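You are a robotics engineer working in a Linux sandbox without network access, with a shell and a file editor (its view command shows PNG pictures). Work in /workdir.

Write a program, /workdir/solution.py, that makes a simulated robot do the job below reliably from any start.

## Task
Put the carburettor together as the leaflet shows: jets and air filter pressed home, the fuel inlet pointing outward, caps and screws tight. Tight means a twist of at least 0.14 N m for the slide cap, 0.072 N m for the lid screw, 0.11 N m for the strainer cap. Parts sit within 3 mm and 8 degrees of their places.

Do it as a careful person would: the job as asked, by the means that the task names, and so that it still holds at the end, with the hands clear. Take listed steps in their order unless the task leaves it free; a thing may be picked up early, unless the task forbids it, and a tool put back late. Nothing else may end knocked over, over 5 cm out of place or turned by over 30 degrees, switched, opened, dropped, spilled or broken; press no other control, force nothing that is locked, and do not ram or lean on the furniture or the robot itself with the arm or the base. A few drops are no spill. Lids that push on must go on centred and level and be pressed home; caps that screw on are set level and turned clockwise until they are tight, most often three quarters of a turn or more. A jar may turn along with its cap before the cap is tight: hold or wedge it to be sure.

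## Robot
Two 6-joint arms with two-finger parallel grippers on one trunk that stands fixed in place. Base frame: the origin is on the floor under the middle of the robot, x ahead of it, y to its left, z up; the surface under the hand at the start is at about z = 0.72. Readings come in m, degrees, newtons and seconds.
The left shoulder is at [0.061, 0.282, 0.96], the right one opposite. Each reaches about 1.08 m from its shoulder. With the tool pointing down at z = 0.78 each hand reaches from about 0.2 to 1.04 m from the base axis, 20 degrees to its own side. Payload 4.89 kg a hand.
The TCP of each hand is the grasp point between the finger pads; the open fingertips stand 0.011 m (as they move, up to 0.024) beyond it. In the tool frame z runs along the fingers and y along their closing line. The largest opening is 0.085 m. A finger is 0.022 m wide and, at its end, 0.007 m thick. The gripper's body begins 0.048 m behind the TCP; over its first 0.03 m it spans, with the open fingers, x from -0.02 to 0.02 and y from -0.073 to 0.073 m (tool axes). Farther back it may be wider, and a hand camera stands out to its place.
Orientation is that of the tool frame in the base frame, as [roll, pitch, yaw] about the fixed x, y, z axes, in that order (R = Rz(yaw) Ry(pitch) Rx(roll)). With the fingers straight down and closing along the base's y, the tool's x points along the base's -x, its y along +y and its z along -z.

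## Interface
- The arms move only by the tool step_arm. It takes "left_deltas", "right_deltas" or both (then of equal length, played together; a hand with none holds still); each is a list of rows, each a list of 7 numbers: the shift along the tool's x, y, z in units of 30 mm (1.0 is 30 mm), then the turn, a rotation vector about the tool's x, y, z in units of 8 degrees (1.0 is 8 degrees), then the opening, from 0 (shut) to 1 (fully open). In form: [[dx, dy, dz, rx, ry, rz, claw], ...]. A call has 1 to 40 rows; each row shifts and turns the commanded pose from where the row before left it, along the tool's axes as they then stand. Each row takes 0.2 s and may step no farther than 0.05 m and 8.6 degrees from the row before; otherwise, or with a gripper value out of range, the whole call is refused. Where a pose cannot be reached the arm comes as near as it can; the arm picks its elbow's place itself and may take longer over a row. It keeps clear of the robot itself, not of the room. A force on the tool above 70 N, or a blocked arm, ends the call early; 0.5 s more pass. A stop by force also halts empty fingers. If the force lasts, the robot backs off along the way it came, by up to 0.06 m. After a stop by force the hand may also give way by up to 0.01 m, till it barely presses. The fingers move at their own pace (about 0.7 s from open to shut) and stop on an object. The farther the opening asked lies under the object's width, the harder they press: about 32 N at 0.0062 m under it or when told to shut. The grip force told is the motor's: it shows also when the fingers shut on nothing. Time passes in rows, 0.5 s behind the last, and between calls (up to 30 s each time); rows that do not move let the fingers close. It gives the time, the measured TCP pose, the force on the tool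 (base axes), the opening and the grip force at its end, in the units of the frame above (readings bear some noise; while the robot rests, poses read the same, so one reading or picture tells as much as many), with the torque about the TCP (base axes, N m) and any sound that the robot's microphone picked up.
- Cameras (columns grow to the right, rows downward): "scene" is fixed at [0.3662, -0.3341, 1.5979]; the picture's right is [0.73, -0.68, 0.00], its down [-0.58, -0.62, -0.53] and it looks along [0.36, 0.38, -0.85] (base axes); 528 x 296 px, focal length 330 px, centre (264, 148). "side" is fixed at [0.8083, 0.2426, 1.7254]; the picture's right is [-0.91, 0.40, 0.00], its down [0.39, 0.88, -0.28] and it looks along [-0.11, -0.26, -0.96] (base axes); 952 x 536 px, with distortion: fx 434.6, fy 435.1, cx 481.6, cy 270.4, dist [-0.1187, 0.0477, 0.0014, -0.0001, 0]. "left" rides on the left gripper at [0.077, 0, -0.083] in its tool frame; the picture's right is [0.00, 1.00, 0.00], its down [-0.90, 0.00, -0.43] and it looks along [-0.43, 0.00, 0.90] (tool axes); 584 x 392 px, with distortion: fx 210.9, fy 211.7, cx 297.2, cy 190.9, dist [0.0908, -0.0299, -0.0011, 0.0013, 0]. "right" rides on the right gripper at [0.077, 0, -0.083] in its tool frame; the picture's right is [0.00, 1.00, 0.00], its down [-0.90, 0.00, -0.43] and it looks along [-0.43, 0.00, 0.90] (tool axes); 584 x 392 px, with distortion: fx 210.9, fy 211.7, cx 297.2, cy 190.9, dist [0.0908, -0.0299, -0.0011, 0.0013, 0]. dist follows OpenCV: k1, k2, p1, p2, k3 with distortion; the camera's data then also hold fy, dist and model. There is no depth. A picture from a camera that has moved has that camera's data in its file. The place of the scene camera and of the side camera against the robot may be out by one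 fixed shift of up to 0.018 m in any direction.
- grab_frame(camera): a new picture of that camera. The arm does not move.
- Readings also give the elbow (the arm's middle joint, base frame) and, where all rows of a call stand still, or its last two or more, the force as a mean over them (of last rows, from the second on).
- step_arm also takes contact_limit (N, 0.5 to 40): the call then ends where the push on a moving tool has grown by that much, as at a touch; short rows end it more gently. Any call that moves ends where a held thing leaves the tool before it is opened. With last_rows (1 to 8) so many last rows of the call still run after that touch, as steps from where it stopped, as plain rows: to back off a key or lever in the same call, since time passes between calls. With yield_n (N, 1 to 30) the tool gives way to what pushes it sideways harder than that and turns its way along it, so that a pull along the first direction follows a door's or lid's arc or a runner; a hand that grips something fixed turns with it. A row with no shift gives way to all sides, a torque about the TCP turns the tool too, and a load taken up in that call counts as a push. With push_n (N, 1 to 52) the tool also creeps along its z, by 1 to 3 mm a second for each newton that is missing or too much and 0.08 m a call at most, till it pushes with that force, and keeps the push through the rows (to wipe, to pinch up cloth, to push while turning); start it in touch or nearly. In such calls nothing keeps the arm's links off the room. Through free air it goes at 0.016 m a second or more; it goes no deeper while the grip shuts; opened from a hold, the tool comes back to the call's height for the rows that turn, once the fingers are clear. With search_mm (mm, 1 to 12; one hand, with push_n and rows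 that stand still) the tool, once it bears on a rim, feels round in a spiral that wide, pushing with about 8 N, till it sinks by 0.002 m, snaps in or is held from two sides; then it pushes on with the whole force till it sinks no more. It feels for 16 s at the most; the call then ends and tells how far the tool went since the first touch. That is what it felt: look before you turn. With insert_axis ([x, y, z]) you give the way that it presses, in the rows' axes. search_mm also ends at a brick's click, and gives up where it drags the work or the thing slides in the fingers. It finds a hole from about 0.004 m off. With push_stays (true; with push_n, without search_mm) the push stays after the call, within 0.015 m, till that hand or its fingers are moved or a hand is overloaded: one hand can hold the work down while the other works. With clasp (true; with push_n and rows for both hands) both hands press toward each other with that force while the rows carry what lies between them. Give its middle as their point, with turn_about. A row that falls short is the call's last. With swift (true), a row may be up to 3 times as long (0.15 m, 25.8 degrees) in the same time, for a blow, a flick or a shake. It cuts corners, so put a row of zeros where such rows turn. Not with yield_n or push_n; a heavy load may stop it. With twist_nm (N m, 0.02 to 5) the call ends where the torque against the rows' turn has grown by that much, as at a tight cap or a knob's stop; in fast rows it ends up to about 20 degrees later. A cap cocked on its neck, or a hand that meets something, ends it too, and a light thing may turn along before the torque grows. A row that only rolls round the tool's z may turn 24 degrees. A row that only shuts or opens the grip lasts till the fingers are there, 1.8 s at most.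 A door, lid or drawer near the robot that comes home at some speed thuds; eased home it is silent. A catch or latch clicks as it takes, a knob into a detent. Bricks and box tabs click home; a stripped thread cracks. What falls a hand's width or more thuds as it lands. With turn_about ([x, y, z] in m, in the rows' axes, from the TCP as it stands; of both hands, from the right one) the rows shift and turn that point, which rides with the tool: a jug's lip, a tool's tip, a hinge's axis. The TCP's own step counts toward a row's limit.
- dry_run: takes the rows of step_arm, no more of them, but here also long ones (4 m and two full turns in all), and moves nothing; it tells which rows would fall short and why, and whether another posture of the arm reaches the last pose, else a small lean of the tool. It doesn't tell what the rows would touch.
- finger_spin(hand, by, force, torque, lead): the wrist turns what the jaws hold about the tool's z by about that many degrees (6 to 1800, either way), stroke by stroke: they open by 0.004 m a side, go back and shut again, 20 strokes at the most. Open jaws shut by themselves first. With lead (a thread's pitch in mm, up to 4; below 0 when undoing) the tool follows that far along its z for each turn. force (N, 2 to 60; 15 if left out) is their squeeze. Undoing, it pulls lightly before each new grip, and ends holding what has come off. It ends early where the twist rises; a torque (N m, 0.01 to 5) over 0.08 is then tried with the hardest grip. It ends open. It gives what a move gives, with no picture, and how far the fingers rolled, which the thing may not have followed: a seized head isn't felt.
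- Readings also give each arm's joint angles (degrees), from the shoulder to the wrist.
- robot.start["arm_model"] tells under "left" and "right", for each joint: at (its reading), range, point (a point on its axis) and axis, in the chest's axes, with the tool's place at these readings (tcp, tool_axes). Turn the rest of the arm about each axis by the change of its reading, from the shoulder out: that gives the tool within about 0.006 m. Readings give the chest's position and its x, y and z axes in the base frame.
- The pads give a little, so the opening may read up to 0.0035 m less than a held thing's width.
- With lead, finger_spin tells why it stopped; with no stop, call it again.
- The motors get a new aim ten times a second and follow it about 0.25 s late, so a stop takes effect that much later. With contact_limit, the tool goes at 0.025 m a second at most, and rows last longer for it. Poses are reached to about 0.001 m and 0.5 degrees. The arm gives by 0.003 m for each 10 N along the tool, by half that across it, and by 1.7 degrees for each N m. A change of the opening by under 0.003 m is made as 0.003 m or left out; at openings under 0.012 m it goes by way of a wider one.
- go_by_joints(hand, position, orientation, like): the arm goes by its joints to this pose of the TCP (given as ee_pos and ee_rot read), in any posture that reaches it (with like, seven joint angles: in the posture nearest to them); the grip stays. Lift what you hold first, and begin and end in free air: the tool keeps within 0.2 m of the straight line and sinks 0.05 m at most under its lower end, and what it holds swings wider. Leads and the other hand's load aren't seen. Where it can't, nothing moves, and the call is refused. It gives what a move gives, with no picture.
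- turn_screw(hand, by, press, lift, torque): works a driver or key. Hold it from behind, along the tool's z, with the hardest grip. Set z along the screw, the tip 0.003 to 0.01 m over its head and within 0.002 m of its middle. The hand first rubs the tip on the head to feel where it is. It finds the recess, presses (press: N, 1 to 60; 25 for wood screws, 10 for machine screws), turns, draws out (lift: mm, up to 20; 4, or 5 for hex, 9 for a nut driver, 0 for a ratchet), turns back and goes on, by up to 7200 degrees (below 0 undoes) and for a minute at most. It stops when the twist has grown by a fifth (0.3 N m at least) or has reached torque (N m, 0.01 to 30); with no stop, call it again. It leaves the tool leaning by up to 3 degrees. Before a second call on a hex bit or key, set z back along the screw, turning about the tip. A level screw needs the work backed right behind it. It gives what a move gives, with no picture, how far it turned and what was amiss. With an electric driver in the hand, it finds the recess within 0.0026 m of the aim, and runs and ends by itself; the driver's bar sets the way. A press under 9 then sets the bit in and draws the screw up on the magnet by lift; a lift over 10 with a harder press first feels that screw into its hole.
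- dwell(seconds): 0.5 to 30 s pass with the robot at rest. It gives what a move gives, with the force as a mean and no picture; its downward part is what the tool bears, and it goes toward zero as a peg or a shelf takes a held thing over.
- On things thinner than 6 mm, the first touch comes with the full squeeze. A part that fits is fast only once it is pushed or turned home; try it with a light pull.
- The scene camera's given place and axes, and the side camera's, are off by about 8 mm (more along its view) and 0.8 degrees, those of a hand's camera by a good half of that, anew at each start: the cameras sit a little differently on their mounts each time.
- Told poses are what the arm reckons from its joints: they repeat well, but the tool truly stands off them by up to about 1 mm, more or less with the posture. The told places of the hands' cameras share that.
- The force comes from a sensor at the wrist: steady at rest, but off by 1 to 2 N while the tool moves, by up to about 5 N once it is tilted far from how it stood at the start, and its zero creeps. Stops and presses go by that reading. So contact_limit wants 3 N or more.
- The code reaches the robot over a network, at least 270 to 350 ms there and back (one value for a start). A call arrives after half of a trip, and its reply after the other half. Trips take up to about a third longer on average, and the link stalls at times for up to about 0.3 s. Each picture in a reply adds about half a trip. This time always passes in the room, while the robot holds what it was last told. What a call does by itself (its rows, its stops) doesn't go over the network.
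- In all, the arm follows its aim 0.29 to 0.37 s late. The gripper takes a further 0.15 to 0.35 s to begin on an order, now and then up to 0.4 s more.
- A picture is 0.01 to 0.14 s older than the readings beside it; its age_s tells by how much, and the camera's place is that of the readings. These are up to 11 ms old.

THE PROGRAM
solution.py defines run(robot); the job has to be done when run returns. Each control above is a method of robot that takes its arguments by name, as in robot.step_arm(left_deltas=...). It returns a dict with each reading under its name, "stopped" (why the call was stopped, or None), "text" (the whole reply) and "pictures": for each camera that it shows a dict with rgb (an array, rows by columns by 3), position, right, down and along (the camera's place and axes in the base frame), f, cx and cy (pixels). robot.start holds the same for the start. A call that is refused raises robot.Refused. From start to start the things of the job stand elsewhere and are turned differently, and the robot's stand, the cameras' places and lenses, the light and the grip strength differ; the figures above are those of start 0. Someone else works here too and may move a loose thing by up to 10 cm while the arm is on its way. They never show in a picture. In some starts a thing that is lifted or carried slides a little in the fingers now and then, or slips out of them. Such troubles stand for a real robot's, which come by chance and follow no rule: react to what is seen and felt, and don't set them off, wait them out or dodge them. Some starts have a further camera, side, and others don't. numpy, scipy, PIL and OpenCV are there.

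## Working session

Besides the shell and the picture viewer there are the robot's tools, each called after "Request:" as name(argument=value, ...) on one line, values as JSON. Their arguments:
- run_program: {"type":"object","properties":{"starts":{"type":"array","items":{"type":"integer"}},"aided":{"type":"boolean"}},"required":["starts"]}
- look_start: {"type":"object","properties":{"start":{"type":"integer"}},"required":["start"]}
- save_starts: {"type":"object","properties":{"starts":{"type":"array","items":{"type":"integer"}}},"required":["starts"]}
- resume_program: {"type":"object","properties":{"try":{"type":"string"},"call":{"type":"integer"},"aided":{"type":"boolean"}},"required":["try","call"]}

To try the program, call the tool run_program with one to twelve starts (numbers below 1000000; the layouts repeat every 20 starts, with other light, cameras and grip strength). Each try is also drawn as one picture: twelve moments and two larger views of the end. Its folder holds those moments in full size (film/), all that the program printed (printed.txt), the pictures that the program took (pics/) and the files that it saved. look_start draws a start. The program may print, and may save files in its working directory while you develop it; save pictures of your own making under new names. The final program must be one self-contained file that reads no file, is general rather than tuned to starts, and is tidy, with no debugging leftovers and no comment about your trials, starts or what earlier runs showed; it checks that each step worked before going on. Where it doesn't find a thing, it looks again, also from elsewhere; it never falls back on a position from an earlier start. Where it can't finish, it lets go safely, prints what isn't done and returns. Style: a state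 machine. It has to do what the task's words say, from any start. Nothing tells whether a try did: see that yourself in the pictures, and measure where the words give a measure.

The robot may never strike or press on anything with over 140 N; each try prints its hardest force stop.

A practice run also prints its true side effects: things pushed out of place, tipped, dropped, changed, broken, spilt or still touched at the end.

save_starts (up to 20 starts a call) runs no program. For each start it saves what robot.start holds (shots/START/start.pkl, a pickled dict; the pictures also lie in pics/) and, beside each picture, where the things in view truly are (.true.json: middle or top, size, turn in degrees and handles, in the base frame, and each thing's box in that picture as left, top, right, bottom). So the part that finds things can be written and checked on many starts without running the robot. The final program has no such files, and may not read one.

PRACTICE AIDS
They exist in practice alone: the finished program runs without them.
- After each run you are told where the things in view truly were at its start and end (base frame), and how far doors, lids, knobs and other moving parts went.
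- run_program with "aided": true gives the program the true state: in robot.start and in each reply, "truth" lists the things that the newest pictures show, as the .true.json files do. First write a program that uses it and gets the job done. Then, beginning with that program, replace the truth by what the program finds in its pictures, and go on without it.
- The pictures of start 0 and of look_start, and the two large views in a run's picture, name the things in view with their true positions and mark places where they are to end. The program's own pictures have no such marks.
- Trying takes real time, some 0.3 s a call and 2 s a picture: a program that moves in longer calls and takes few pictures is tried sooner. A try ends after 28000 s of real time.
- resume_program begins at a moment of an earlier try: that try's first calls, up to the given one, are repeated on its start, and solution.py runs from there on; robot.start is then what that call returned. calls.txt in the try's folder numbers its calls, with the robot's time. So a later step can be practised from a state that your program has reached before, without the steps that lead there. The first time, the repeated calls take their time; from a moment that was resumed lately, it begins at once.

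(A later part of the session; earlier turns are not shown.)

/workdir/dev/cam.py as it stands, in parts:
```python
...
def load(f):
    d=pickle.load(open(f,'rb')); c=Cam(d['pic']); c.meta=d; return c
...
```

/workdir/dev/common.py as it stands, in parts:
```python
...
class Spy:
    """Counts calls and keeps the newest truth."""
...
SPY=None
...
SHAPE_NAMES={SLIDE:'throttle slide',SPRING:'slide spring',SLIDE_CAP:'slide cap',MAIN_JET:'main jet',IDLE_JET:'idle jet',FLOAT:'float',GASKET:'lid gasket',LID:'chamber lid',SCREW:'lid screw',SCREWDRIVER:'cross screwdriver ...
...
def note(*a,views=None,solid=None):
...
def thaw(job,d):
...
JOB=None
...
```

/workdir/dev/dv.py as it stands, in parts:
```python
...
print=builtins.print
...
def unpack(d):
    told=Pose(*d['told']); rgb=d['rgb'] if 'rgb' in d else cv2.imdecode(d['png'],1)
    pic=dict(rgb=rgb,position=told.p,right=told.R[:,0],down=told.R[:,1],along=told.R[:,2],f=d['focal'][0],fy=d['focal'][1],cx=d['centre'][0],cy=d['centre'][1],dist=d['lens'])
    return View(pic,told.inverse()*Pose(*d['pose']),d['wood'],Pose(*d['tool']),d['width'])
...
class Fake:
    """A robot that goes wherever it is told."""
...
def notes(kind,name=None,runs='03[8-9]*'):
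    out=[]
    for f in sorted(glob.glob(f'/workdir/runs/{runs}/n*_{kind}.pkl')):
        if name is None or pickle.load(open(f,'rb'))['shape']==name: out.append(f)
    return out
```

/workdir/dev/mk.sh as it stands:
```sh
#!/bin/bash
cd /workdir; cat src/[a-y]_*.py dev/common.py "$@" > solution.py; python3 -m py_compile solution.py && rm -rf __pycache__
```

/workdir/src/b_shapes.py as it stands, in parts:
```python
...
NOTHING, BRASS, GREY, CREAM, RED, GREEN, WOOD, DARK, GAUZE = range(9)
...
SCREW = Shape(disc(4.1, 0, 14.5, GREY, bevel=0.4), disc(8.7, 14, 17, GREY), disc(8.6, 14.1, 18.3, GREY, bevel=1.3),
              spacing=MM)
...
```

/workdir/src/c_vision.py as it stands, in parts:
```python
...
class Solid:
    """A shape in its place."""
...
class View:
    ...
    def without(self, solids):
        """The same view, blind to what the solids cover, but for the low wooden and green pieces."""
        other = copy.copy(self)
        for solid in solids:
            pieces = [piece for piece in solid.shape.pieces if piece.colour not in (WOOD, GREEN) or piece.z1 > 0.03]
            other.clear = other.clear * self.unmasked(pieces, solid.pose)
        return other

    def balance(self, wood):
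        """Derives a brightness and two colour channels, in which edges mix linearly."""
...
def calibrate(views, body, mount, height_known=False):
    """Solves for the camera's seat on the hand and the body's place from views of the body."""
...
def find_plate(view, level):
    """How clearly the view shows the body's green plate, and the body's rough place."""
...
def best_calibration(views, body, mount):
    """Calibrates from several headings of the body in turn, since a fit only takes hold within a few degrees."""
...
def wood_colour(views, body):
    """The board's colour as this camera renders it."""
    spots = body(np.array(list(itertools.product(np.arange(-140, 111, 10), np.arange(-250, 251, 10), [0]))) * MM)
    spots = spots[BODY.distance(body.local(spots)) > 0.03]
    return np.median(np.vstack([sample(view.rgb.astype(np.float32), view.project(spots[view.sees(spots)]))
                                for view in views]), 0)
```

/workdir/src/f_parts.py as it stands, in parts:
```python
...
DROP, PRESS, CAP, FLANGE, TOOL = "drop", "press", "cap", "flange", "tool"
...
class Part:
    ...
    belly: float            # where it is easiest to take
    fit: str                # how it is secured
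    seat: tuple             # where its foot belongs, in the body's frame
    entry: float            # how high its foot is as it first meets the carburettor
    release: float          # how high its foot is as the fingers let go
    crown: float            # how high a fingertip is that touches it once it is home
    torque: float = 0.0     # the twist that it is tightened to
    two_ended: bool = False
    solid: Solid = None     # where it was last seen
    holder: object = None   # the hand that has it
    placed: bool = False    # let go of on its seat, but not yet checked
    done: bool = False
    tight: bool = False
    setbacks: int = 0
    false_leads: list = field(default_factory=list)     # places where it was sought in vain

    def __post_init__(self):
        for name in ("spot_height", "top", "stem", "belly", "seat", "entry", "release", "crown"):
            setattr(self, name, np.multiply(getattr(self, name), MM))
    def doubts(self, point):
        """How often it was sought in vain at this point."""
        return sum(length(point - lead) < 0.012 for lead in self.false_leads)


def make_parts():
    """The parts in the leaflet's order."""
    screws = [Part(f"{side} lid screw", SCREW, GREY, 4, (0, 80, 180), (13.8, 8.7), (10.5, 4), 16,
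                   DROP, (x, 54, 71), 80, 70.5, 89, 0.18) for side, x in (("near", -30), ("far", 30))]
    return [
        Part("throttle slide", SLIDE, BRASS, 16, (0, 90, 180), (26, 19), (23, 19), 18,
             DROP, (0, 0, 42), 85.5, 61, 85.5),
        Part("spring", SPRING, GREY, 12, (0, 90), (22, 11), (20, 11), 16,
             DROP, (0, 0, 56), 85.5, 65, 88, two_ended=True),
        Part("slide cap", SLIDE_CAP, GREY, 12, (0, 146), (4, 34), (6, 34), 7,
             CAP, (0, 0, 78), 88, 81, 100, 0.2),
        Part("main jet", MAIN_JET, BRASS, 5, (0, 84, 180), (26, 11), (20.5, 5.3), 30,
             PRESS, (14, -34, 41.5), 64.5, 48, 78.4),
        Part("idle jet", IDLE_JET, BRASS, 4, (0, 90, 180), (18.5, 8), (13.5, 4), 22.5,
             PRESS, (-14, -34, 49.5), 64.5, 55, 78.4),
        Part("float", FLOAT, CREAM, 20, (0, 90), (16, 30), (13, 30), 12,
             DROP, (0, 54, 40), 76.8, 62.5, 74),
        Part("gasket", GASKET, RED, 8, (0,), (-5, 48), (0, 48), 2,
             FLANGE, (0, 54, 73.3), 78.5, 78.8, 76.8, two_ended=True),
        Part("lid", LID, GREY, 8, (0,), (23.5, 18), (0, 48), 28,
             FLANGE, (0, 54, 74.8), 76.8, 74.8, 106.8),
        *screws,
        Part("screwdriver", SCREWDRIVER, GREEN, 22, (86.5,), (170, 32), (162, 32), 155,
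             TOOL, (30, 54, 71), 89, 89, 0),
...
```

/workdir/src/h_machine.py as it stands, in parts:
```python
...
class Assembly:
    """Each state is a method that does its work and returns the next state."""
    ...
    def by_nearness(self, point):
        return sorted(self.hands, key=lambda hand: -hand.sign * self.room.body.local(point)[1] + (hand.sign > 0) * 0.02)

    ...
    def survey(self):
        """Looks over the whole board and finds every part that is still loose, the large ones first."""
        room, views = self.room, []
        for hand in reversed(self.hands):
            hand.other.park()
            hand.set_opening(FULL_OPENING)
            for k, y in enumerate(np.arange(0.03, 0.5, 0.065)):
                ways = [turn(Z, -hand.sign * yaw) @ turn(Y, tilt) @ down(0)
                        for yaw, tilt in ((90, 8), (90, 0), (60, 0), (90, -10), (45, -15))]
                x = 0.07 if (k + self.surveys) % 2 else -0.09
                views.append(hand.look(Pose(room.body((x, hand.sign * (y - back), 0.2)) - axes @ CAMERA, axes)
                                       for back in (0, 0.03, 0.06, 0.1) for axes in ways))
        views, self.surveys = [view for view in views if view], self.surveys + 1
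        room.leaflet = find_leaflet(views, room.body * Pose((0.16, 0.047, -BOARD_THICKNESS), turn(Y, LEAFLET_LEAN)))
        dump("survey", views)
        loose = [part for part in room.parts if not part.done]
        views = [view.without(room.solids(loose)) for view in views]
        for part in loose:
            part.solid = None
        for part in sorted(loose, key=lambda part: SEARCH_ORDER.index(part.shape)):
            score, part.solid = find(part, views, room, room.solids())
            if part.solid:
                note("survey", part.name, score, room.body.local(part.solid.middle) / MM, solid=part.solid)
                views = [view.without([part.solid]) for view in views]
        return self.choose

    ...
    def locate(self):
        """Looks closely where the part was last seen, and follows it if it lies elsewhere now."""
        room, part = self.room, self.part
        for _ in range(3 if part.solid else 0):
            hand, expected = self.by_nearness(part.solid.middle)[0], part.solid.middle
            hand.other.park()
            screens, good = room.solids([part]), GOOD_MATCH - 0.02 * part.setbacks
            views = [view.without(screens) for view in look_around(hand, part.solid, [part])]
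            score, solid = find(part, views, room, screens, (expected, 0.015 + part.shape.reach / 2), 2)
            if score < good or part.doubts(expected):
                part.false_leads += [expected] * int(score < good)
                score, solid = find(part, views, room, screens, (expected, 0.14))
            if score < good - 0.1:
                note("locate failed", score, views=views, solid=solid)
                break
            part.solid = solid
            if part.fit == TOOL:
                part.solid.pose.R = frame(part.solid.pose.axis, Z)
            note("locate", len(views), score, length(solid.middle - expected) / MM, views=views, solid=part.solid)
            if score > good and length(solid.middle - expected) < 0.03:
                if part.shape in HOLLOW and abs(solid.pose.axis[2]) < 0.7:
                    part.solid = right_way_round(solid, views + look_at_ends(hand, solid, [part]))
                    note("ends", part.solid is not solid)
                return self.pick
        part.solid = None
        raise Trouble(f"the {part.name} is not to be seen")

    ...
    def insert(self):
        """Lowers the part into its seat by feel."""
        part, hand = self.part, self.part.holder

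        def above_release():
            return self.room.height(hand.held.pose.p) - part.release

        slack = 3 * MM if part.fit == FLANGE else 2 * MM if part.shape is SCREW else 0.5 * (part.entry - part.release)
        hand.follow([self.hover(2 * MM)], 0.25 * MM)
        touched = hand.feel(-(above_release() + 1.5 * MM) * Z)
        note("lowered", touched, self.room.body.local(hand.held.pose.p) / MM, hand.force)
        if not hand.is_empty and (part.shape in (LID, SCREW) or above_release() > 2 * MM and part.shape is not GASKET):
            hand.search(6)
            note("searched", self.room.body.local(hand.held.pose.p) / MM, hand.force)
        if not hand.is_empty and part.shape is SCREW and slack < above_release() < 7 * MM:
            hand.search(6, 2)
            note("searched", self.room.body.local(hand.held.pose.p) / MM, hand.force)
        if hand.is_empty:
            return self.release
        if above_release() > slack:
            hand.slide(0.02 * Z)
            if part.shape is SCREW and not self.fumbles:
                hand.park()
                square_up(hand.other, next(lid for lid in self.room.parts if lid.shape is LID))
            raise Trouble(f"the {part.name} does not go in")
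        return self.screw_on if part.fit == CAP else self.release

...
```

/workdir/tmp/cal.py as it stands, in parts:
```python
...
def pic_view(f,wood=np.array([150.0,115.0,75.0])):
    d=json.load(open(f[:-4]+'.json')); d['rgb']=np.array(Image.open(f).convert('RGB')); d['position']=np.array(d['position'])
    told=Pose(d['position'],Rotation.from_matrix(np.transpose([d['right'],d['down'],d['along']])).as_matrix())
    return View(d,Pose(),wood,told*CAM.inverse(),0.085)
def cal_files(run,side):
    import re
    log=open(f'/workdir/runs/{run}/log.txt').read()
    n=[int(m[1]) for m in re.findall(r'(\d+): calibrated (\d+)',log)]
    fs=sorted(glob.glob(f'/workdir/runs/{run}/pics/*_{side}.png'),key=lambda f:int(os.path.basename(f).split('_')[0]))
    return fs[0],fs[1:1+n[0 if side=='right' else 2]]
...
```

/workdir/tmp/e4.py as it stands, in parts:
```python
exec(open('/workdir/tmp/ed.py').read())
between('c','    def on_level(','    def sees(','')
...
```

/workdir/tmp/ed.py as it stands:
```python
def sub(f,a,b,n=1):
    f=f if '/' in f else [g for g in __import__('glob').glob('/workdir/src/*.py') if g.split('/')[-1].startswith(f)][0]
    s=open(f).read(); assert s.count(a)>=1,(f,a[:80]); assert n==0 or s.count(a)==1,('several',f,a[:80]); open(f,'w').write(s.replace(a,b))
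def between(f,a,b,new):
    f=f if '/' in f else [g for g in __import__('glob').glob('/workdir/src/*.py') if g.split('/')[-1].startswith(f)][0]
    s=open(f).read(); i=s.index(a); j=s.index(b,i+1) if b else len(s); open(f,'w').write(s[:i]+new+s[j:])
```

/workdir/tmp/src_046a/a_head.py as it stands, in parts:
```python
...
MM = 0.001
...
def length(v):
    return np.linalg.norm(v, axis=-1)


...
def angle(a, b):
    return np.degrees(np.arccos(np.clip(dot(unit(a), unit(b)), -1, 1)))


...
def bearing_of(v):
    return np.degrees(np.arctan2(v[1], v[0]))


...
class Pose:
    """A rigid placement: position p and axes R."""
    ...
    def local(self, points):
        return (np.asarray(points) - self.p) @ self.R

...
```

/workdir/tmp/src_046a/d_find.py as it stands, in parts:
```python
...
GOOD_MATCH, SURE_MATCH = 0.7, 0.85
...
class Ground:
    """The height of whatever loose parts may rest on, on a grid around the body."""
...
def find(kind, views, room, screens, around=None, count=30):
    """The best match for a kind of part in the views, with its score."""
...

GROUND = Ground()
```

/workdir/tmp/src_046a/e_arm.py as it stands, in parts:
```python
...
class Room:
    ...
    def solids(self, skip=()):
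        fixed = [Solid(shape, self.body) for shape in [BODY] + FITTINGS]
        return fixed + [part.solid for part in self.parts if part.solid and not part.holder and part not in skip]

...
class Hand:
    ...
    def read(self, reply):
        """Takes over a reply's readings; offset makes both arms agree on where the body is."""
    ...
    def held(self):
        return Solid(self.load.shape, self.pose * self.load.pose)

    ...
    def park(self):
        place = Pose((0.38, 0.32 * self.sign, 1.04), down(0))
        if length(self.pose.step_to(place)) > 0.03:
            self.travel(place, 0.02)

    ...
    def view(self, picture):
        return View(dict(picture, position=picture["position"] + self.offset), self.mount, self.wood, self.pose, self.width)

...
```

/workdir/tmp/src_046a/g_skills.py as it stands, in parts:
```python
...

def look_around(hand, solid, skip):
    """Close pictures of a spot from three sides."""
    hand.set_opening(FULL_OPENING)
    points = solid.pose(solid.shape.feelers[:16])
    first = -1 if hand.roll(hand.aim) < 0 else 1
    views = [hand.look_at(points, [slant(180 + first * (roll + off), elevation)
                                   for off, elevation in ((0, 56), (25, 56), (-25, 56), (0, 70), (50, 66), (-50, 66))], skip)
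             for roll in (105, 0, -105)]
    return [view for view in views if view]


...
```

View /workdir/tmp/a.png

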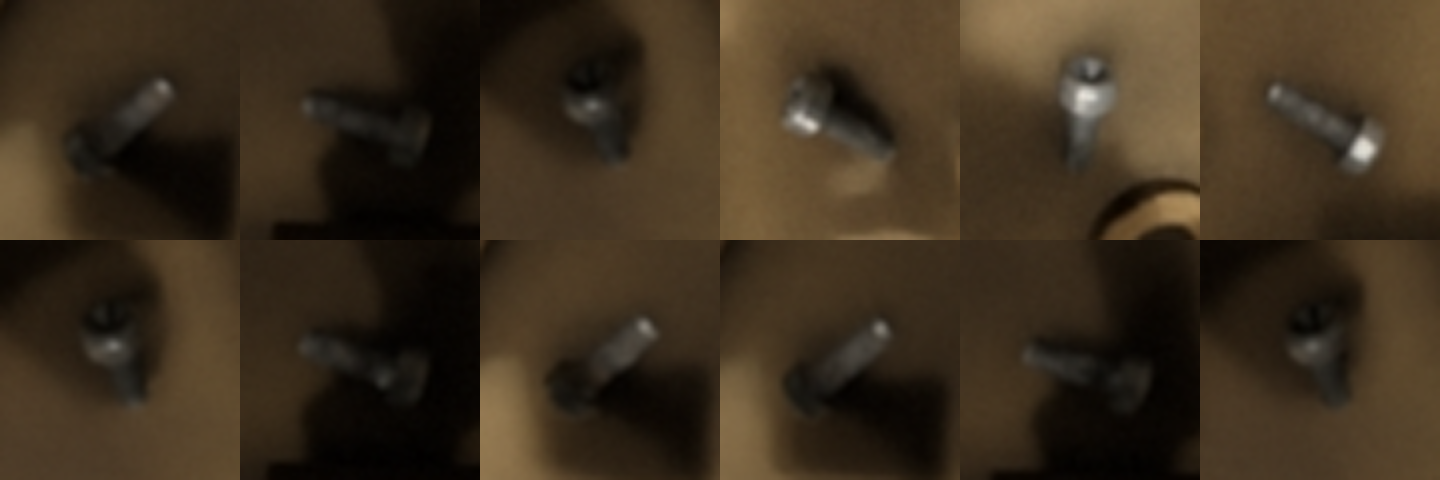

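```bash
cd /workdir && python3 - <<'EOF'
exec(open('tmp/ed.py').read())
sub('f','''    solid: Solid = None     # where it was last seen
''','''    solid: Solid = None     # where it was last seen
    certainty: float = 0.0  # how well it matched there
''')
sub('f','SLIDE_CAP, GREY, 12, (0, 146)','SLIDE_CAP, GREY, 12, (0, 90, 146, 180)')
sub('f','FLOAT, CREAM, 20, (0, 90)','FLOAT, CREAM, 20, (0, 90, 143)')
sub('g','''def look_around(hand, solid, skip):
    """Close pictures of a spot from three sides."""''','''def look_around(hand, solid, skip, attempt=0):
    """Close pictures of a spot from three sides; each attempt takes other sides, and so casts other shadows."""''')
sub('g','''             for roll in (105, 0, -105)]''','''             for roll in ((105, 0, -105), (135, 45, -65), (65, -45, -135))[attempt % 3]]''')
sub('h','''            score, part.solid = find(part, views, room, room.solids())
            if part.solid:
                note("survey", part.name, score,''','''            part.certainty, part.solid = find(part, views, room, room.solids())
            if part.solid:
                note("survey", part.name, part.certainty,''')
between('h','''        room, part = self.room, self.part
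        for _ in range(3 if part.solid else 0):''','''            if part.fit == TOOL:
                part.solid.pose.R''','''        room, part = self.room, self.part
        for attempt in range(3 if part.solid else 0):
            hand, expected = self.by_nearness(part.solid.middle)[0], part.solid.middle
            hand.other.park()
            screens, good = room.solids([part]), GOOD_MATCH - 0.02 * part.setbacks
            views = [view.without(screens) for view in look_around(hand, part.solid, [part], attempt + part.setbacks)]
            score, solid = find_again(part, views, room, 0.015 + part.shape.reach / 2, 2)
            if score < good or part.doubts(expected):
                part.false_leads += [expected] * int(score < good - 0.1)
                score, solid = find_again(part, views, room, 0.14, 30)
            if score < good - 0.1:
                note("locate failed", score, views=views, solid=solid)
                break
            part.certainty, part.solid = score, solid
''')
sub('d','''GROUND = Ground()''','''def find_again(kind, views, room, radius, count):
    """The best match near where a part was last seen; one that bears out a clear sighting scores higher."""
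    score, solid = find(kind, views, room, room.solids([kind]), (kind.solid.middle, radius), count)
    if solid and length(solid.middle - kind.solid.middle) < 2.5 * MM and angle(solid.pose.axis, kind.solid.pose.axis) < 15:
        score = max(score, (score + min(kind.certainty, 1.0)) / 2)
    return score, solid


GROUND = Ground()''')
EOF
grep -n "def freeze" -A40 dev/common.py | head -70; for f in runs/04[1345]_*/log.txt; do grep -B6 -A14 "left the tool" $f | grep -B8 -A8 " recover \(lid\|gasket\|float\|throttle slide\) " | cut -c1-130 | sed "s/^/${f:5:12} /" ; done | head -150
```

```text
61:def freeze(job):
62-    simple={k:v for k,v in job.__dict__.items() if isinstance(v,(int,float,str,bool,np.floating)) or v is None}
63-    return dict(n=SPY.n,model=SPY.start['arm_model'],body=pp(job.room.body),leaflet=pp(job.room.leaflet),simple=simple,part=job.part and job.part.name,rest=pp(job.resting_place),hand=job.hand and job.hand.side,
64-        hands={h.side:dict(mount=pp(h.mount),wood=h.wood,offset=h.offset,aim=pp(h.aim),pose=pp(h.pose),width=h.width,opening=h.opening,load=h.load and pp(h.load.pose),grip=h.grip and (h.grip.purpose,pp(h.grip.pose),h.grip.width,h.grip.cost,h.grip.opening,h.grip.grounded)) for h in job.hands},
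65-        parts={p.name:dict(pose=p.solid and pp(p.solid.pose),holder=p.holder and p.holder.side,done=p.done,tight=p.tight,placed=p.placed,leads=p.false_leads,setbacks=p.setbacks,seat=p.seat,entry=p.entry,release=p.release) for p in job.room.parts})
66-def thaw(job,d):
67-    job.room.body,job.room.leaflet=up(d['body']),up(d['leaflet']); job.calibrated=True; job.__dict__.update(d['simple']); job.resting_place=up(d.get('rest'))
68-    H={h.side:h for h in job.hands}; job.hand=H.get(d.get('hand'))
69-    for p in job.room.parts:
70-        e=d['parts'][p.name]; p.solid=e['pose'] and Solid(p.shape,up(e['pose'])); p.holder=e['holder'] and H[e['holder']]; p.done=e['done']; p.tight=e.get('tight',False); p.placed=e.get('placed',False); p.false_leads=e.get('leads',[]); p.setbacks=e.get('setbacks',0)
71-        if p.fit==TOOL: p.seat=e['seat']
72-        if p.name==d['part']: job.part=p
73-    for h in job.hands:
74-        e=d['hands'][h.side]; h.mount,h.wood,h.offset,h.opening=up(e['mount']),e['wood'],e['offset'],e['opening']
75-        h.read(SPY.start); h.aim=up(e['aim'])
76-        h.load=e['load'] and Solid(job.part.shape,up(e['load']))
77-        if e['grip']: g=e['grip']; h.grip=Grip(g[0],up(g[1]),*g[2:])
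78-JOB=None
79-def begin(robot,resume=None,state=None):
80-    """resume: path of a checkpoint."""
81-    global SPY,JOB
82-    d=resume and pickle.load(open(resume,'rb'))
83-    if d: robot.start['arm_model']=d['model']
84-    if state: d['state']=state
85-    SPY=Spy(robot,d['n'] if d else 0); JOB=Assembly(SPY)
86-    if d: thaw(JOB,d)
87-    return JOB,(getattr(JOB,d['state']) if d and 'state' in d else JOB.calibrate)
88-def play(job,state,until=None):
89-    step=job.step
90-    while state:
91-        name=state.__name__
92-        if until and until(job,name) or time.time()-SPY.t0>3900: break
93-        d=freeze(job); d['state']=name
94-        if not os.path.exists(f'c{SPY.n:04d}.pkl'): pickle.dump(d,open(f'c{SPY.n:04d}.pkl','wb'))
95-        print(f'{SPY.n} {name} {job.part.name if job.part else ""}  t={SPY.clock:.0f} real={time.time()-SPY.t0:.0f}')
96-        state=step(state)
97-    d=freeze(job); d['state']=state.__name__ if state else None; os.path.exists(f'c{SPY.n:04d}.pkl') or pickle.dump(d,open(f'c{SPY.n:04d}.pkl','wb')); print('END',SPY.n,d['state'],f'real={time.time()-SPY.t0:.0f}')
98-def tr(*names,cam='side'):
99-    SPY.grab_frame(camera=cam)
100-    for n in names:
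101-        for t in SPY.truth.get(n,[]): print('   TRUE',n,((np.array(t['centre'])-JOB.room.body.p)*1e3).round(1),t['yaw'],t['tilt'],(np.array(t['foot_top_z'])*1e3-732).round())
044_start111 433 locate gasket  t=1202 real=874
044_start111    440: locate 3 2.13 0.35 
044_start111 440 pick gasket  t=1222 real=888
044_start111    440: grip left ready 60.00 3.81 0.40 False 
044_start111    443: pre-grasp 0.99 0.26 
044_start111    444: approach False -0.15 
044_start111       [447 step_arm] stopped in row 6 (left hand): the held thing left the tool; the commanded pose is now the measured one
044_start111 pick: the gasket did not come up
044_start111 447 recover gasket  t=1242 real=895
044_start111 449 locate gasket  t=1245 real=895
044_start111    456: locate 3 2.15 1.47 
044_start111 456 pick gasket  t=1264 real=913
044_start111    456: grip left ready 60.00 4.80 0.47 False 
044_start111    462: pre-grasp 0.97 0.31 
044_start111    463: approach False -0.62 
044_start111 466 carry gasket  t=1291 real=921
044_start111 466 align gasket  t=1291 real=921
044_start116 396 pick gasket  t=1138 real=881
044_start116    396: grip left ready 60.00 3.64 0.51 False 
044_start116    402: pre-grasp 0.99 0.74 
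044_start116    403: approach False 0.40 
044_start116 406 carry gasket  t=1162 real=890
044_start116 406 align gasket  t=1162 real=890
044_start116       [407 step_arm] stopped in row 34 (left hand): the held thing left the tool; the commanded pose is now the measured one
044_start116 align: the left arm did not get through: stopped in row 34 (left hand): the held thing left the tool; the commanded pose is now th
044_start116 407 recover gasket  t=1170 real=893
044_start116 409 press_home gasket  t=1172 real=894
044_start116 410 inspect gasket  t=1172 real=895
044_start116    417: seated 3 0.83 
044_start116    417: off [ 0.1 -0.1 -0.1]mm [-1.  -0.2 -3.7]deg 
044_start116    421: squeezed 47.50 [-1.9  2.1  0.8] 
044_start116    429: squeezed 47.50 [2.4 1.6 0.2] 
044_start116    442: seated 3 0.85 
044_start116    442: off [ 0.2 -0.1 -0.2]mm [-0.7 -0.2  0.4]deg 
045_start101 472 pick lid  t=1372 real=1132
045_start101    472: grip left ready 30.00 0.00 0.07 False 
045_start101    478: pre-grasp 0.83 0.68 
045_start101    479: approach False 0.31 
045_start101 482 carry lid  t=1395 real=1143
045_start101 482 align lid  t=1395 real=1143
045_start101       [483 step_arm] heard: thud | stopped in row 14 (left hand): the held thing left the tool; the commanded pose is now the meas
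045_start101 align: the left arm did not get through: stopped in row 14 (left hand): the held thing left the tool; the commanded pose is now th
045_start101 483 recover lid  t=1399 real=1145
045_start101 485 locate lid  t=1402 real=1146
045_start101    492: locate 3 1.17 32.18 
045_start101    498: locate 3 1.31 0.81 
045_start101 498 pick lid  t=1439 real=1177
045_start101    498: grip left ready 30.00 0.00 17.90 False 
045_start101    501: pre-grasp 0.81 0.42 
045_start101    502: approach False 0.64 
045_start101 505 carry lid  t=1458 real=1186
045_start101 505 align lid  t=1458 real=1186
045_start101       [506 step_arm] stopped in row 6 (left hand): the held thing left the tool; the commanded pose is now the measured one
045_start101 align: the left arm did not get through: stopped in row 6 (left hand): the held thing left the tool; the commanded pose is now the
045_start101 506 recover lid  t=1460 real=1187
045_start101 508 locate lid  t=1463 real=1188
045_start101    515: locate 3 1.21 3.61 
045_start101 515 pick lid  t=1483 real=1206
045_start101    515: grip left ready 30.00 0.00 17.58 False 
045_start101    520: pre-grasp 0.83 0.56 
045_start101    521: approach False 0.25 
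045_start101 524 carry lid  t=1511 real=1219
045_start101 524 align lid  t=1511 real=1219
045_start101       [525 step_arm] heard: thud | stopped in row 15 (left hand): the held thing left the tool; the commanded pose is now the meas
045_start101 align: the left arm did not get through: stopped in row 15 (left hand): the held thing left the tool; the commanded pose is now th
045_start101 525 recover lid  t=1515 real=1222
045_start101 527 locate lid  t=1518 real=1222
045_start101    534: locate 3 1.28 24.10 
045_start101 534 pick lid  t=1539 real=1241
045_start101    534: grip left ready 30.00 1.00 0.15 False 
045_start101    540: pre-grasp 0.80 0.46 
045_start101    541: approach False 0.03 
045_start101 544 carry lid  t=1565 real=1259
045_start101 544 align lid  t=1565 real=1259
045_start104 469 pick lid  t=1297 real=1143
045_start104    469: grip left ready 30.00 0.25 21.67 False 
045_start104    472: pre-grasp 0.79 0.53 
045_start104    473: approach False 0.15 
045_start104 476 carry lid  t=1315 real=1152
045_start104 476 align lid  t=1315 real=1152
045_start104       [477 step_arm] heard: thud | stopped in row 7 (left hand): the held thing left the tool; the commanded pose is now the measu
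045_start104 align: the left arm did not get through: stopped in row 7 (left hand): the held thing left the tool; the commanded pose is now the
045_start104 477 recover lid  t=1318 real=1154
045_start104 479 locate lid  t=1320 real=1155
045_start104    486: locate 3 0.94 10.04 
045_start104 486 pick lid  t=1339 real=1166
045_start104    486: grip left ready 30.00 0.00 18.48 False 
045_start104    490: pre-grasp 0.78 0.93 
045_start104    491: approach False -0.62 
045_start104 494 carry lid  t=1364 real=1178
045_start104 494 align lid  t=1364 real=1178sed: -e expression #1, char 18: unknown option to 's'
sed: -e expression #1, char 18: unknown option to 's'
sed: -e expression #1, char 18: unknown option to 's'
sed: -e expression #1, char 18: unknown option to 's'
sed: -e expression #1, char 18: unknown option to 's'
sed: -e expression #1, char 18: unknown option to 's'
sed: -e expression #1, char 18: unknown option to 's'
sed: -e expression #1, char 18: unknown option to 's'
sed: -e expression #1, char 18: unknown option to 's'
sed: -e expression #1, char 18: unknown option to 's'
sed: -e expression #1, char 18: unknown option to 's'
sed: -e expression #1, char 18: unknown option to 's'
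sed: -e expression #1, char 18: unknown option to 's'
sed: -e expression #1, char 18: unknown option to 's'
sed: -e expression #1, char 18: unknown option to 's'
sed: -e expression #1, char 18: unknown option to 's'
sed: -e expression #1, char 18: unknown option to 's'
sed: -e expression #1, char 18: unknown option to 's'
sed: -e expression #1, char 18: unknown option to 's'
sed: -e expression #1, char 18: unknown option to 's'
```

```bash
cd /workdir && for d in runs/044_* runs/045_start10[1-79]; do echo "== ${d:5}: $(grep -v '^ \|^[0-9]\|^END\|^The carb' $d/log.txt | sed 's/; the commanded.*//; s/the \(left\|right\) arm did not get through: stopped in row [0-9]* //' | cut -c1-95 | uniq -c | head -12 | tr -s ' ' | tr '\n' '|')"; done
```

```text
== 044_start110: 
== 044_start111:  1 hand_over: (left hand): the held thing left the tool| 1 pick: the gasket did not come up| 1 hand_over: (left hand): the held thing left the tool|
== 044_start112:  8 locate: the strainer is not to be seen|
== 044_start113:  1 hand_over: (right hand): the held thing left the tool|
== 044_start114: 
== 044_start115: 
== 044_start116:  1 align: (left hand): the held thing left the tool| 1 hand_over: (right hand): the held thing left the tool|
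== 044_start117: 
== 044_start118:  1 pick: the main jet did not come up| 1 hand_over: (left hand): the held thing left the tool| 1 align: (right hand): the held thing left the tool| 1 hand_over: (right hand): the held thing left the tool| 1 drive: the far lid screw did not tighten: the bit has found no recess| 1 pick: the air filter did not come up|
== 044_start119: 
== 045_start101:  1 hand_over: (right hand): the held thing left the tool| 3 align: (left hand): the held thing left the tool| 2 insert: the far lid screw does not go in| 1 drive: the near lid screw did not tighten: the bit has found no recess| 1 align: (left hand): the held thing left the tool| 1 locate: the screwdriver is not to be seen| 1 hand_over: no clear way for the right arm|
== 045_start102:  1 pick: no clear way for the left arm|
== 045_start103: 
== 045_start104:  1 align: (left hand): the held thing left the tool|
== 045_start105:  1 hand_over: nothing is to be felt in the other hand's fingers| 2 hand_over: the fingers shut to 0.0 mm, not on the far lid screw| 2 align: (right hand): the held thing left the tool| 13 locate: the air filter is not to be seen| 1 Not done: air filter.|
== 045_start106:  1 pick: the far lid screw did not come up|
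== 045_start107:  1 pick: the fingers shut to 0.0 mm, not on the near lid screw|
== 045_start109:  2 hand_over: (left hand): the held thing left the tool| 1 drive: the near lid screw did not tighten: the bit has found no recess|
```

```bash
cd /workdir && awk '/locate far lid screw/{f=1} /locate strainer/{f=0} f' runs/045_start101/log.txt | cut -c1-140 | grep -v "^ *[0-9]*: \(twist\|stroke\)\|TRUE" | head -130
```

```text
672 locate far lid screw  t=1961 real=1583
   681: locate 3 0.75 0.65 
681 pick far lid screw  t=2000 real=1603
   682: grip left rough 31.13 2.22 0.00 True 
   688: pre-grasp 0.55 0.43 
   689: approach True -1.56 
693 carry far lid screw  t=2034 real=1627
693 set_aside far lid screw  t=2034 real=1627
698 locate far lid screw  t=2045 real=1636
   705: locate 3 0.98 1.93 
705 pick far lid screw  t=2072 real=1652
   706: grip right passing 16.00 0.78 0.00 True 
   712: pre-grasp 0.73 0.47 
   713: approach True -0.47 
717 carry far lid screw  t=2104 real=1667
717 hand_over far lid screw  t=2104 real=1667
   723: passing 2 0.60 [-0.4 -2.4  0.4]mm [-1.4 -0.1  0.1]deg 
   729: felt end True 1.28 
   736: taker False [-0.33 -0.76  0.15] 
743 align far lid screw  t=2160 real=1702
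   752: held 2 0.51 [-1.   1.9  1.4]mm [0. 0. 0.]deg 
753 insert far lid screw  t=2200 real=1735
   758: lowered True [30.16 53.09 83.39] [-1.5 -0.3  1.3] 
      [759 step_arm] the left tool went since the first touch: [-0.0002, 0.003, -0.0103] | stopped in row 6 (left hand): it sank and bears a
   759: searched [29.66 57.   72.91] [-1.   0.6  0.3] 
      [760 step_arm] the left tool went since the first touch: [-0.0003, -0.0001, -0.0001] | stopped in row 6 (left hand): it sank and bears
   760: searched [29.89 57.11 72.71] [ 1.  -0.4 -0.3] 
   769: squeezed 47.50 [-1.8  3.5 -0.5] 
   777: squeezed 47.50 [ 0.9  3.9 -0.9] 
insert: the far lid screw does not go in
779 recover far lid screw  t=2272 real=1818
781 carry far lid screw  t=2274 real=1820
781 align far lid screw  t=2274 real=1820
   792: held 3 0.58 [-0.3  0.3  0.2]mm [-0.1  0.  -0. ]deg 
793 insert far lid screw  t=2326 real=1865
   798: lowered True [30.49 53.89 82.93] [-1.   0.5  2.2] 
      [799 step_arm] the left tool went since the first touch: [-0.0017, 0.0036, -0.01] | stopped in row 6 (left hand): it sank and bears ag
   799: searched [28.51 57.6  73.03] [-0.2  0.2  1.8] 
      [800 step_arm] the left tool went since the first touch: [-0.0002, 0.0, 0.0] | stopped in row 6 (left hand): it sank and bears again, 
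   800: searched [28.79 57.54 72.91] [ 0.2 -0.6  1.6] 
insert: the far lid screw does not go in
801 recover far lid screw  t=2348 real=1908
803 carry far lid screw  t=2351 real=1909
803 set_aside far lid screw  t=2351 real=1909
807 locate far lid screw  t=2364 real=1918
   815: locate 3 1.25 3.68 
815 pick far lid screw  t=2389 real=1931
   815: grip left ready 20.70 0 0.01 False 
   822: pre-grasp 0.64 0.27 
   823: approach False -0.37 
826 carry far lid screw  t=2417 real=1945
826 align far lid screw  t=2417 real=1945
   836: held 3 0.61 [-1.8 -0.2 -2.7]mm [ 0.  -0.1 -0. ]deg 
837 insert far lid screw  t=2464 real=1978
   840: lowered True [30.01 53.91 78.04] [-0.7  0.   2. ] 
      [841 step_arm] the left tool went since the first touch: [-0.0016, 0.0011, -0.0098] | stopped in row 6 (left hand): it sank and bears 
   841: searched [28.51 55.01 68.14] [-0.9  0.2  1.2] 
841 release far lid screw  t=2474 real=1988
843 press_home far lid screw  t=2478 real=1990
   846: touch 0.10 0.10 [-0.2  0.   1.2] 
848 choose far lid screw  t=2487 real=1995
848 locate screwdriver  t=2487 real=1995
   858: locate 3 1.00 0.68 
858 pick screwdriver  t=2515 real=2008
   858: grip right passing 44.00 0.68 7.99 True 
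   864: pre-grasp 0.79 1.00 
   865: approach True -1.34 
869 carry screwdriver  t=2545 real=2021
869 hand_over screwdriver  t=2545 real=2021
   875: passing 2 0.59 [ 1.5 -1.2 -0.5]mm [-0.  -0.4  0.4]deg 
   879: taker False [ 0.06 -0.62  0.19] 
884 align screwdriver  t=2592 real=2049
   893: held 3 0.62 [ 2.6 -1.6 -0.9]mm [ 0.1 -0.6  0. ]deg 
894 drive screwdriver  t=2630 real=2081
      [899 turn_screw] turned: 662.0
      [900 turn_screw] turned: 363.0 | stopped: the bit has found no recess
drive: the near lid screw did not tighten: the bit has found no recess
902 recover screwdriver  t=2761 real=2241
904 carry screwdriver  t=2764 real=2242
904 align screwdriver  t=2764 real=2242
   912: held 3 0.71 [-0.7  0.1 -1.6]mm [-0.1 -0.1 -0. ]deg 
913 drive screwdriver  t=2800 real=2270
      [918 turn_screw] turned: 210.0
      [919 turn_screw] turned: 297.0 | stopped: the twist has grown
   929: touch -4.10 -4.10 [-1.6  0.4 -0.1] 
930 carry screwdriver  t=2914 real=2383
930 align screwdriver  t=2914 real=2383
      [932 step_arm] heard: thud | stopped in row 12 (left hand): the held thing left the tool; the commanded pose is now the measured one
align: the left arm did not get through: stopped in row 12 (left hand): the held thing left the tool; the commanded pose is now the measured
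932 recover screwdriver  t=2924 real=2393
934 locate screwdriver  t=2926 real=2394
   941: locate failed 0.00 
locate: the screwdriver is not to be seen
941 recover screwdriver  t=2947 real=2404
943 survey screwdriver  t=2952 real=2405
   975: survey screwdriver 0.76 [-272.74  220.92    0.17] 
   975: survey air filter 1.20 [ -20.99 -300.82   20.  ] 
   975: survey strainer cap 1.43 [-35.04 379.94   8.55] 
   975: survey strainer 1.05 [-53.16 268.87   9.72] 
975 choose screwdriver  t=3027 real=2449
975 locate screwdriver  t=3027 real=2449
   982: locate 3 0.80 2.33 
982 pick screwdriver  t=3062 real=2461
   983: grip right passing 44.00 2.76 27.06 True 
   989: pre-grasp 0.67 0.73 
   990: approach True -0.91 
994 carry screwdriver  t=3096 real=2470
994 hand_over screwdriver  t=3096 real=2470
hand_over: no clear way for the right arm
994 recover screwdriver  t=3096 real=2476
996 carry screwdriver  t=3102 real=2478
996 hand_over screwdriver  t=3102 real=2478
   1003: passing 2 0.65 [ 1.2  0.3 -1.2]mm [ 0.3 -0.4  0.5]deg 
   1009: taker False [ 0.32  0.13 -0.56] 
1014 align screwdriver  t=3156 real=2506
   1022: held 3 0.59 [ 0.1 -3.5 -1.1]mm [-0.3  0.2 -0. ]deg 
1023 drive screwdriver  t=3200 real=2538
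      [1028 turn_screw] turned: 561.0
      [1029 turn_screw] turned: 965.0
      [1030 turn_screw] turned: 679.0 | stopped: the twist has grown
1039 carry screwdriver  t=3373 real=2670
1039 put_back screwdriver  t=3373 real=2670
   1048: passing 2 0.47 [-8.5 -1.8 -2.4]mm [-0.1  1.6 -1.6]deg 
   1052: taker False [ 0.12  0.25 -0.07] 
1061 choose screwdriver  t=3436 real=2705
1061 locate screwdriver  t=3436 real=2705
   1068: locate 3 1.10 1.47 
1068 pick screwdriver  t=3454 real=2713
1068 choose screwdriver  t=3454 real=2713
```

```bash
cd /workdir && awk '/locate near lid screw/{f=1} /locate screwdriver/{f=0} f' runs/045_start105/log.txt | cut -c1-140 | grep -v "^ *[0-9]*: \(twist\|stroke\)\|TRUE" | sed -n 15,90p; grep -B6 -A8 "pick: no clear" runs/045_start102/log.txt | cut -c1-120
```

```text
   588: passing 2 0.71 [-0.1 -1.5  2.3]mm [-0.  0.  0.]deg 
   594: felt end True -3.00 
   598: taker False [-0.45 -0.08 -0.2 ] 
603 align near lid screw  t=1642 real=1351
   609: held 2 0.59 [0.2 0.1 0.2]mm [-0. -0. -0.]deg 
612 insert near lid screw  t=1682 real=1405
   617: lowered True [-30.25  54.09  71.11] [0.2 0.5 0.6] 
      [618 step_arm] the right tool went since the first touch: [-0.0001, -0.0002, 0.0] | stopped in row 6 (right hand): it sank and bears a
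   618: searched [-30.05  54.4   71.12] [-0.3  0.3  0.4] 
618 release near lid screw  t=1694 real=1416
620 press_home near lid screw  t=1698 real=1418
   623: touch -0.10 -0.10 [-0.7 -0.1  1.2] 
625 choose near lid screw  t=1707 real=1422
625 locate far lid screw  t=1707 real=1422
   633: locate 3 1.18 0.68 
633 pick far lid screw  t=1731 real=1435
   633: grip left passing 16.00 0.84 0.00 True 
   636: pre-grasp 0.61 0.38 
   637: approach True -0.47 
641 carry far lid screw  t=1749 real=1443
641 hand_over far lid screw  t=1749 real=1443
   651: passing 2 0.63 [0.6 0.6 0.5]mm [-0. -0. -0.]deg 
   655: felt end True -1.47 
   662: taker False [-0.12 -0.02  0.44] 
hand_over: the fingers shut to 0.0 mm, not on the far lid screw
666 recover far lid screw  t=1802 real=1475
668 carry far lid screw  t=1805 real=1476
668 hand_over far lid screw  t=1805 real=1476
   676: passing 2 0.58 [ 0.7 -1.3 -1.4]mm [ 0.1 -0.  -0. ]deg 
   682: felt end True 0.39 
   689: taker False [ 0.58  0.61 -0.18] 
hand_over: the fingers shut to 0.0 mm, not on the far lid screw
693 recover far lid screw  t=1859 real=1506
695 carry far lid screw  t=1861 real=1507
695 set_aside far lid screw  t=1861 real=1507
701 locate far lid screw  t=1878 real=1522
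   709: locate 3 1.03 18.74 
709 pick far lid screw  t=1910 real=1539
   709: grip right rough 20.62 0.25 0.00 True 
   716: pre-grasp 0.78 0.64 
   717: approach True -0.87 
721 carry far lid screw  t=1941 real=1560
721 set_aside far lid screw  t=1941 real=1560
725 locate far lid screw  t=1950 real=1567
   732: locate 3 0.91 0.87 
732 pick far lid screw  t=1974 real=1581
   732: grip right passing 16.00 1.13 0.00 True 
   736: pre-grasp 0.68 0.35 
   737: approach True -0.57 
741 carry far lid screw  t=1995 real=1594
741 hand_over far lid screw  t=1995 real=1594
   749: passing 2 0.66 [-0.1 -1.5  0.4]mm [ 0.9 -0.1  0.1]deg 
   752: felt end True -0.99 
   757: taker False [-0.06 -0.06 -0.76] 
762 align far lid screw  t=2044 real=1624
   774: held 3 0.75 [0.6 0.  0.2]mm [ 0.  0. -0.]deg 
776 insert far lid screw  t=2094 real=1671
   781: lowered True [30.37 53.68 70.22] [-0.5 -1.2  1.7] 
      [782 step_arm] the left tool went since the first touch: [-0.0004, 0.0002, 0.0001] | stopped in row 6 (left hand): it sank and bears a
   782: searched [30.18 53.45 70.23] [ 0.5 -1.   1.2] 
782 release far lid screw  t=2115 real=1719
784 press_home far lid screw  t=2119 real=1726
   787: touch -0.00 -0.00 [ 0.1 -1.4  1.6] 
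789 choose far lid screw  t=2128 real=1732
810 choose strainer  t=2488 real=1984
810 locate strainer cap  t=2488 real=1984
   817: locate 3 1.68 64.89 
   821: locate 2 1.77 0.41 
821 pick strainer cap  t=2523 real=2006
   821: grip left passing 38.00 0.80 52.07 False 
pick: no clear way for the left arm
822 recover strainer cap  t=2528 real=2016
824 locate strainer cap  t=2538 real=2018
   829: locate 2 1.79 0.46 
829 pick strainer cap  t=2547 real=2026
   829: grip left passing 38.00 0.80 52.09 False 
   835: pre-grasp 0.85 0.84 
   836: approach False -0.02 
839 carry strainer cap  t=2572 real=2035
```

```bash
cd /workdir && python3 - <<'EOF'
exec(open('tmp/ed.py').read())
sub('h','''        note("lowered", touched, self.room.body.local(hand.held.pose.p) / MM, hand.force)
''','''        note("lowered", touched, self.room.body.local(hand.held.pose.p) / MM, hand.force)
        if part.shape is SCREW:     # one that sinks right through the lid is in, however it sits in the fingers
            slack = max(slack, above_release() - 8.5 * MM)
''')
EOF
cat > tmp/t14.py <<'EOF'
exec(open('/workdir/dev/dv.py').read())
import multiprocessing as mp
def one(f):
    n=pickle.load(open(f,'rb')); d=n['job']
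    global SPY,JOB
    r=Fake(d); SPY=Spy(r); job=JOB=Assembly(SPY); thaw(job,d); room=job.room
    part=job.part; ref=Solid(part.shape,Pose(*n['pose']))
    views=[unpack(v).without(room.solids([part])) for v in n['views']]
    t=time.time()
    s,so=find_again(part,views,room,0.015+part.shape.reach/2,2)
    return f'{f[14:32]} {part.name} {s:.2f} off {length(so.middle-ref.middle)*1e3:.1f} tilt {angle(so.pose.axis,Z):.0f} was {angle(ref.pose.axis,Z):.0f} {time.time()-t:.1f}s'
fs=[f for name in ('SLIDE_CAP','FLOAT','FILTER') for f in notes('locate',name,'04[4]*')]
print(len(fs),set(SHAPE_NAMES.values()))
with mp.Pool(2) as p:
    for r in p.imap(one,fs): print(r,flush=True)
EOF
time python3 tmp/t14.py
```

```text
0 {'float', 'air filter', 'throttle slide', 'slide spring', 'lid screw', 'fuel strainer', 'lid gasket', 'strainer cap', 'main jet', 'idle jet', 'chamber lid', 'slide cap', 'cross screwdriver'}
real	0m0.607s
user	0m0.672s
sys	0m0.084s
```

```bash
cd /workdir && sed -i "s/('SLIDE_CAP','FLOAT','FILTER')/('slide cap','float','air filter')/" tmp/t14.py && time python3 tmp/t14.py
```

```text
33 {'throttle slide', 'lid gasket', 'lid screw', 'chamber lid', 'cross screwdriver', 'main jet', 'slide spring', 'slide cap', 'air filter', 'float', 'strainer cap', 'idle jet', 'fuel strainer'}
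044_start110/n0218 slide cap 1.04 off 0.0 tilt 0 was 0 0.8s
044_start111/n0178 slide cap 1.08 off 0.1 tilt 0 was 0 0.9s
044_start112/n0171 slide cap 1.08 off 0.0 tilt 0 was 0 0.8s
044_start113/n0180 slide cap 1.03 off 0.0 tilt 0 was 0 1.0s
044_start114/n0171 slide cap 1.04 off 0.1 tilt 28 was 28 0.9s
044_start114/n0193 slide cap 1.23 off 0.0 tilt 0 was 0 0.8s
044_start115/n0191 slide cap 0.98 off 0.1 tilt 1 was 1 0.9s
044_start116/n0183 slide cap 0.99 off 0.0 tilt 0 was 0 1.0s
044_start117/n0170 slide cap 0.96 off 0.0 tilt 0 was 0 0.8s
044_start118/n0188 slide cap 1.25 off 0.1 tilt 0 was 0 1.0s
044_start119/n0201 slide cap 1.16 off 0.0 tilt 0 was 0 0.8s
044_start110/n0393 float 0.88 off 0.0 tilt 0 was 0 1.0s
044_start111/n0399 float 0.86 off 0.0 tilt 0 was 0 0.8s
044_start112/n0349 float 0.65 off 0.0 tilt 0 was 0 0.7s
044_start112/n0356 float 0.77 off 0.0 tilt 0 was 0 0.7s
044_start113/n0366 float 0.87 off 0.0 tilt 0 was 0 0.7s
044_start114/n0398 float 0.96 off 0.0 tilt 0 was 0 1.0s
044_start115/n0401 float 1.01 off 0.0 tilt 0 was 0 0.9s
044_start116/n0357 float 0.92 off 0.0 tilt 0 was 0 0.9s
044_start117/n0391 float 0.79 off 0.0 tilt 0 was 0 0.7s
044_start118/n0379 float 0.93 off 0.0 tilt 0 was 0 1.0s
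044_start119/n0398 float 1.12 off 0.0 tilt 0 was 0 1.0s
044_start110/n0958 air filter 1.04 off 0.0 tilt 0 was 0 1.4s
044_start111/n0998 air filter 1.25 off 0.0 tilt 0 was 0 1.4s
044_start112/n1276 air filter 1.03 off 0.0 tilt 0 was 0 1.3s
044_start113/n0963 air filter 1.10 off 0.0 tilt 0 was 0 1.1s
044_start114/n0940 air filter 1.16 off 0.0 tilt 0 was 0 1.1s
044_start115/n0944 air filter 1.09 off 0.1 tilt 0 was 0 1.1s
044_start116/n0939 air filter 1.16 off 0.0 tilt 0 was 0 1.4s
044_start117/n0980 air filter 1.17 off 0.0 tilt 0 was 0 1.1s
044_start118/n1010 air filter 1.14 off 0.0 tilt 0 was 0 1.3s
044_start118/n1029 air filter 1.08 off 0.0 tilt 0 was 0 1.3s
044_start119/n0916 air filter 1.33 off 0.0 tilt 0 was 0 1.2s
real	0m19.821s
user	0m36.971s
sys	0m0.836s
```

```bash
cd /workdir && cp -r src tmp/src_046 && cat > tmp/t15.py <<'EOF'
exec(open('/workdir/tmp/cal.py').read().split("if __name__")[0])
f0,fs=cal_files('045_start100','right')
s,p=find_plate(pic_view(f0),0.732)
views=[pic_view(f) for f in fs]
wood=wood_colour(views,p)
for v in views: v.balance(wood)
m,b,share=best_calibration(views,p,Pose()); print(share,b.p,bearing_of(b.R[:,0]))
m,b,share=calibrate(views,b,m,True); print(share,b.p,bearing_of(b.R[:,0]))
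EOF
python3 tmp/t15.py && python3 dev/final.py && python3 dev/lint.py; dev/mk.sh dev/full.py; cat dev/full.py
```

```text
0.6097061657032755 [0.7402 0.0492 0.7316] -0.017558321174249686
0.6073405535499399 [0.7402 0.0492 0.7316] -0.05376486933605912
def run(robot):
    play(*begin(robot))
Traceback (most recent call last):
  File "/workdir/dev/final.py", line 15, in <module>
    assert text.count(a)==1,a; text=text.replace(a,b)
           ^^^^^^^^^^^^^^^^
AssertionError: score, part.solid = find(part, views, room, room.solids())
```

```bash
cd /workdir && cat dev/final.py dev/lint.py
```

```text
"""Builds the tidy solution.py: the sources without the logging calls."""
import ast,glob,re
text=''.join(open(f).read() for f in sorted(glob.glob('/workdir/src/[a-y]_*.py')))
drop=set()
for n in ast.walk(ast.parse(text)):
    if isinstance(n,ast.Expr) and isinstance(n.value,ast.Call) and getattr(n.value.func,'id','') in ('note','tr','dump'):
        drop|=set(range(n.lineno-1,n.end_lineno))
text='\n'.join(l for k,l in enumerate(text.split('\n')) if k not in drop)
for a,b in (('score, part.solid = find(part, views, room, room.solids())','_, part.solid = find(part, views, room, room.solids())'),
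            ('touched = hand.feel(-(above_release()','hand.feel(-(above_release()'),
            ("""        self.force, self.moment = np.array(reply[side + "_wrist_force"]), np.array(reply[side + "_moment"])
        self.width, self.reply = reply[side + "_gripper_width"], reply
""","""        self.moment, self.width = np.array(reply[side + "_moment"]), reply[side + "_gripper_width"]
""")):
    assert text.count(a)==1,a; text=text.replace(a,b)
text=re.sub(r'\n{4,}','\n\n\n',text)
compile(text,'solution.py','exec'); open('/workdir/solution.py','w').write(text); print(len(text.split('\n')),'lines')
import ast,collections,re
src=open('/workdir/solution.py').read(); tree=ast.parse(src)
for k,l in enumerate(src.split('\n')):
    if len(l)>125: print('long',k+1,len(l),l.strip()[:60])
loads=collections.Counter(n.id for n in ast.walk(tree) if isinstance(n,ast.Name) and isinstance(n.ctx,ast.Load))
attrs=collections.Counter(n.attr for n in ast.walk(tree) if isinstance(n,ast.Attribute) and isinstance(n.ctx,ast.Load))
for n in tree.body:
    if isinstance(n,(ast.FunctionDef,ast.ClassDef)) and not loads[n.name] and n.name!='run': print('unused def',n.name)
    if isinstance(n,ast.Assign):
        for t in ast.walk(n):
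            if isinstance(t,ast.Name) and isinstance(t.ctx,ast.Store) and not loads[t.id]: print('unused const',t.id)
    if isinstance(n,ast.ClassDef):
        for m in n.body:
            if isinstance(m,ast.FunctionDef) and not m.name.startswith('__') and not attrs[m.name]: print('unused method',n.name,m.name)
for n in ast.walk(tree):
    if isinstance(n,ast.Attribute) and isinstance(n.ctx,ast.Store) and not attrs[n.attr]: print('unused attr',n.attr,n.lineno)
    if isinstance(n,ast.FunctionDef):
        st={t.id for t in ast.walk(n) if isinstance(t,ast.Name) and isinstance(t.ctx,ast.Store)}|{a.arg for a in n.args.args}
        ld={t.id for t in ast.walk(n) if isinstance(t,ast.Name) and isinstance(t.ctx,ast.Load)}
        for v in st-ld-{'_','self'}: print('unused local',n.name,v,n.lineno)
import builtins
defined={t.id for t in ast.walk(tree) if isinstance(t,ast.Name) and isinstance(t.ctx,ast.Store)}|{a.arg for a in ast.walk(tree) if isinstance(a,ast.arg)}|{n.name for n in ast.walk(tree) if isinstance(n,(ast.FunctionDef,ast.ClassDef,ast.ExceptHandler))}|{(a.asname or a.name) for n in ast.walk(tree) if isinstance(n,(ast.Import,ast.ImportFrom)) for a in n.names}
print('undefined',set(loads)-defined-set(dir(builtins)))
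print([w for w in re.findall(r'(?i)\b(?:trial|earlier run|debug|start \d+|open\(|pickle|truth)\w*',src)])
```

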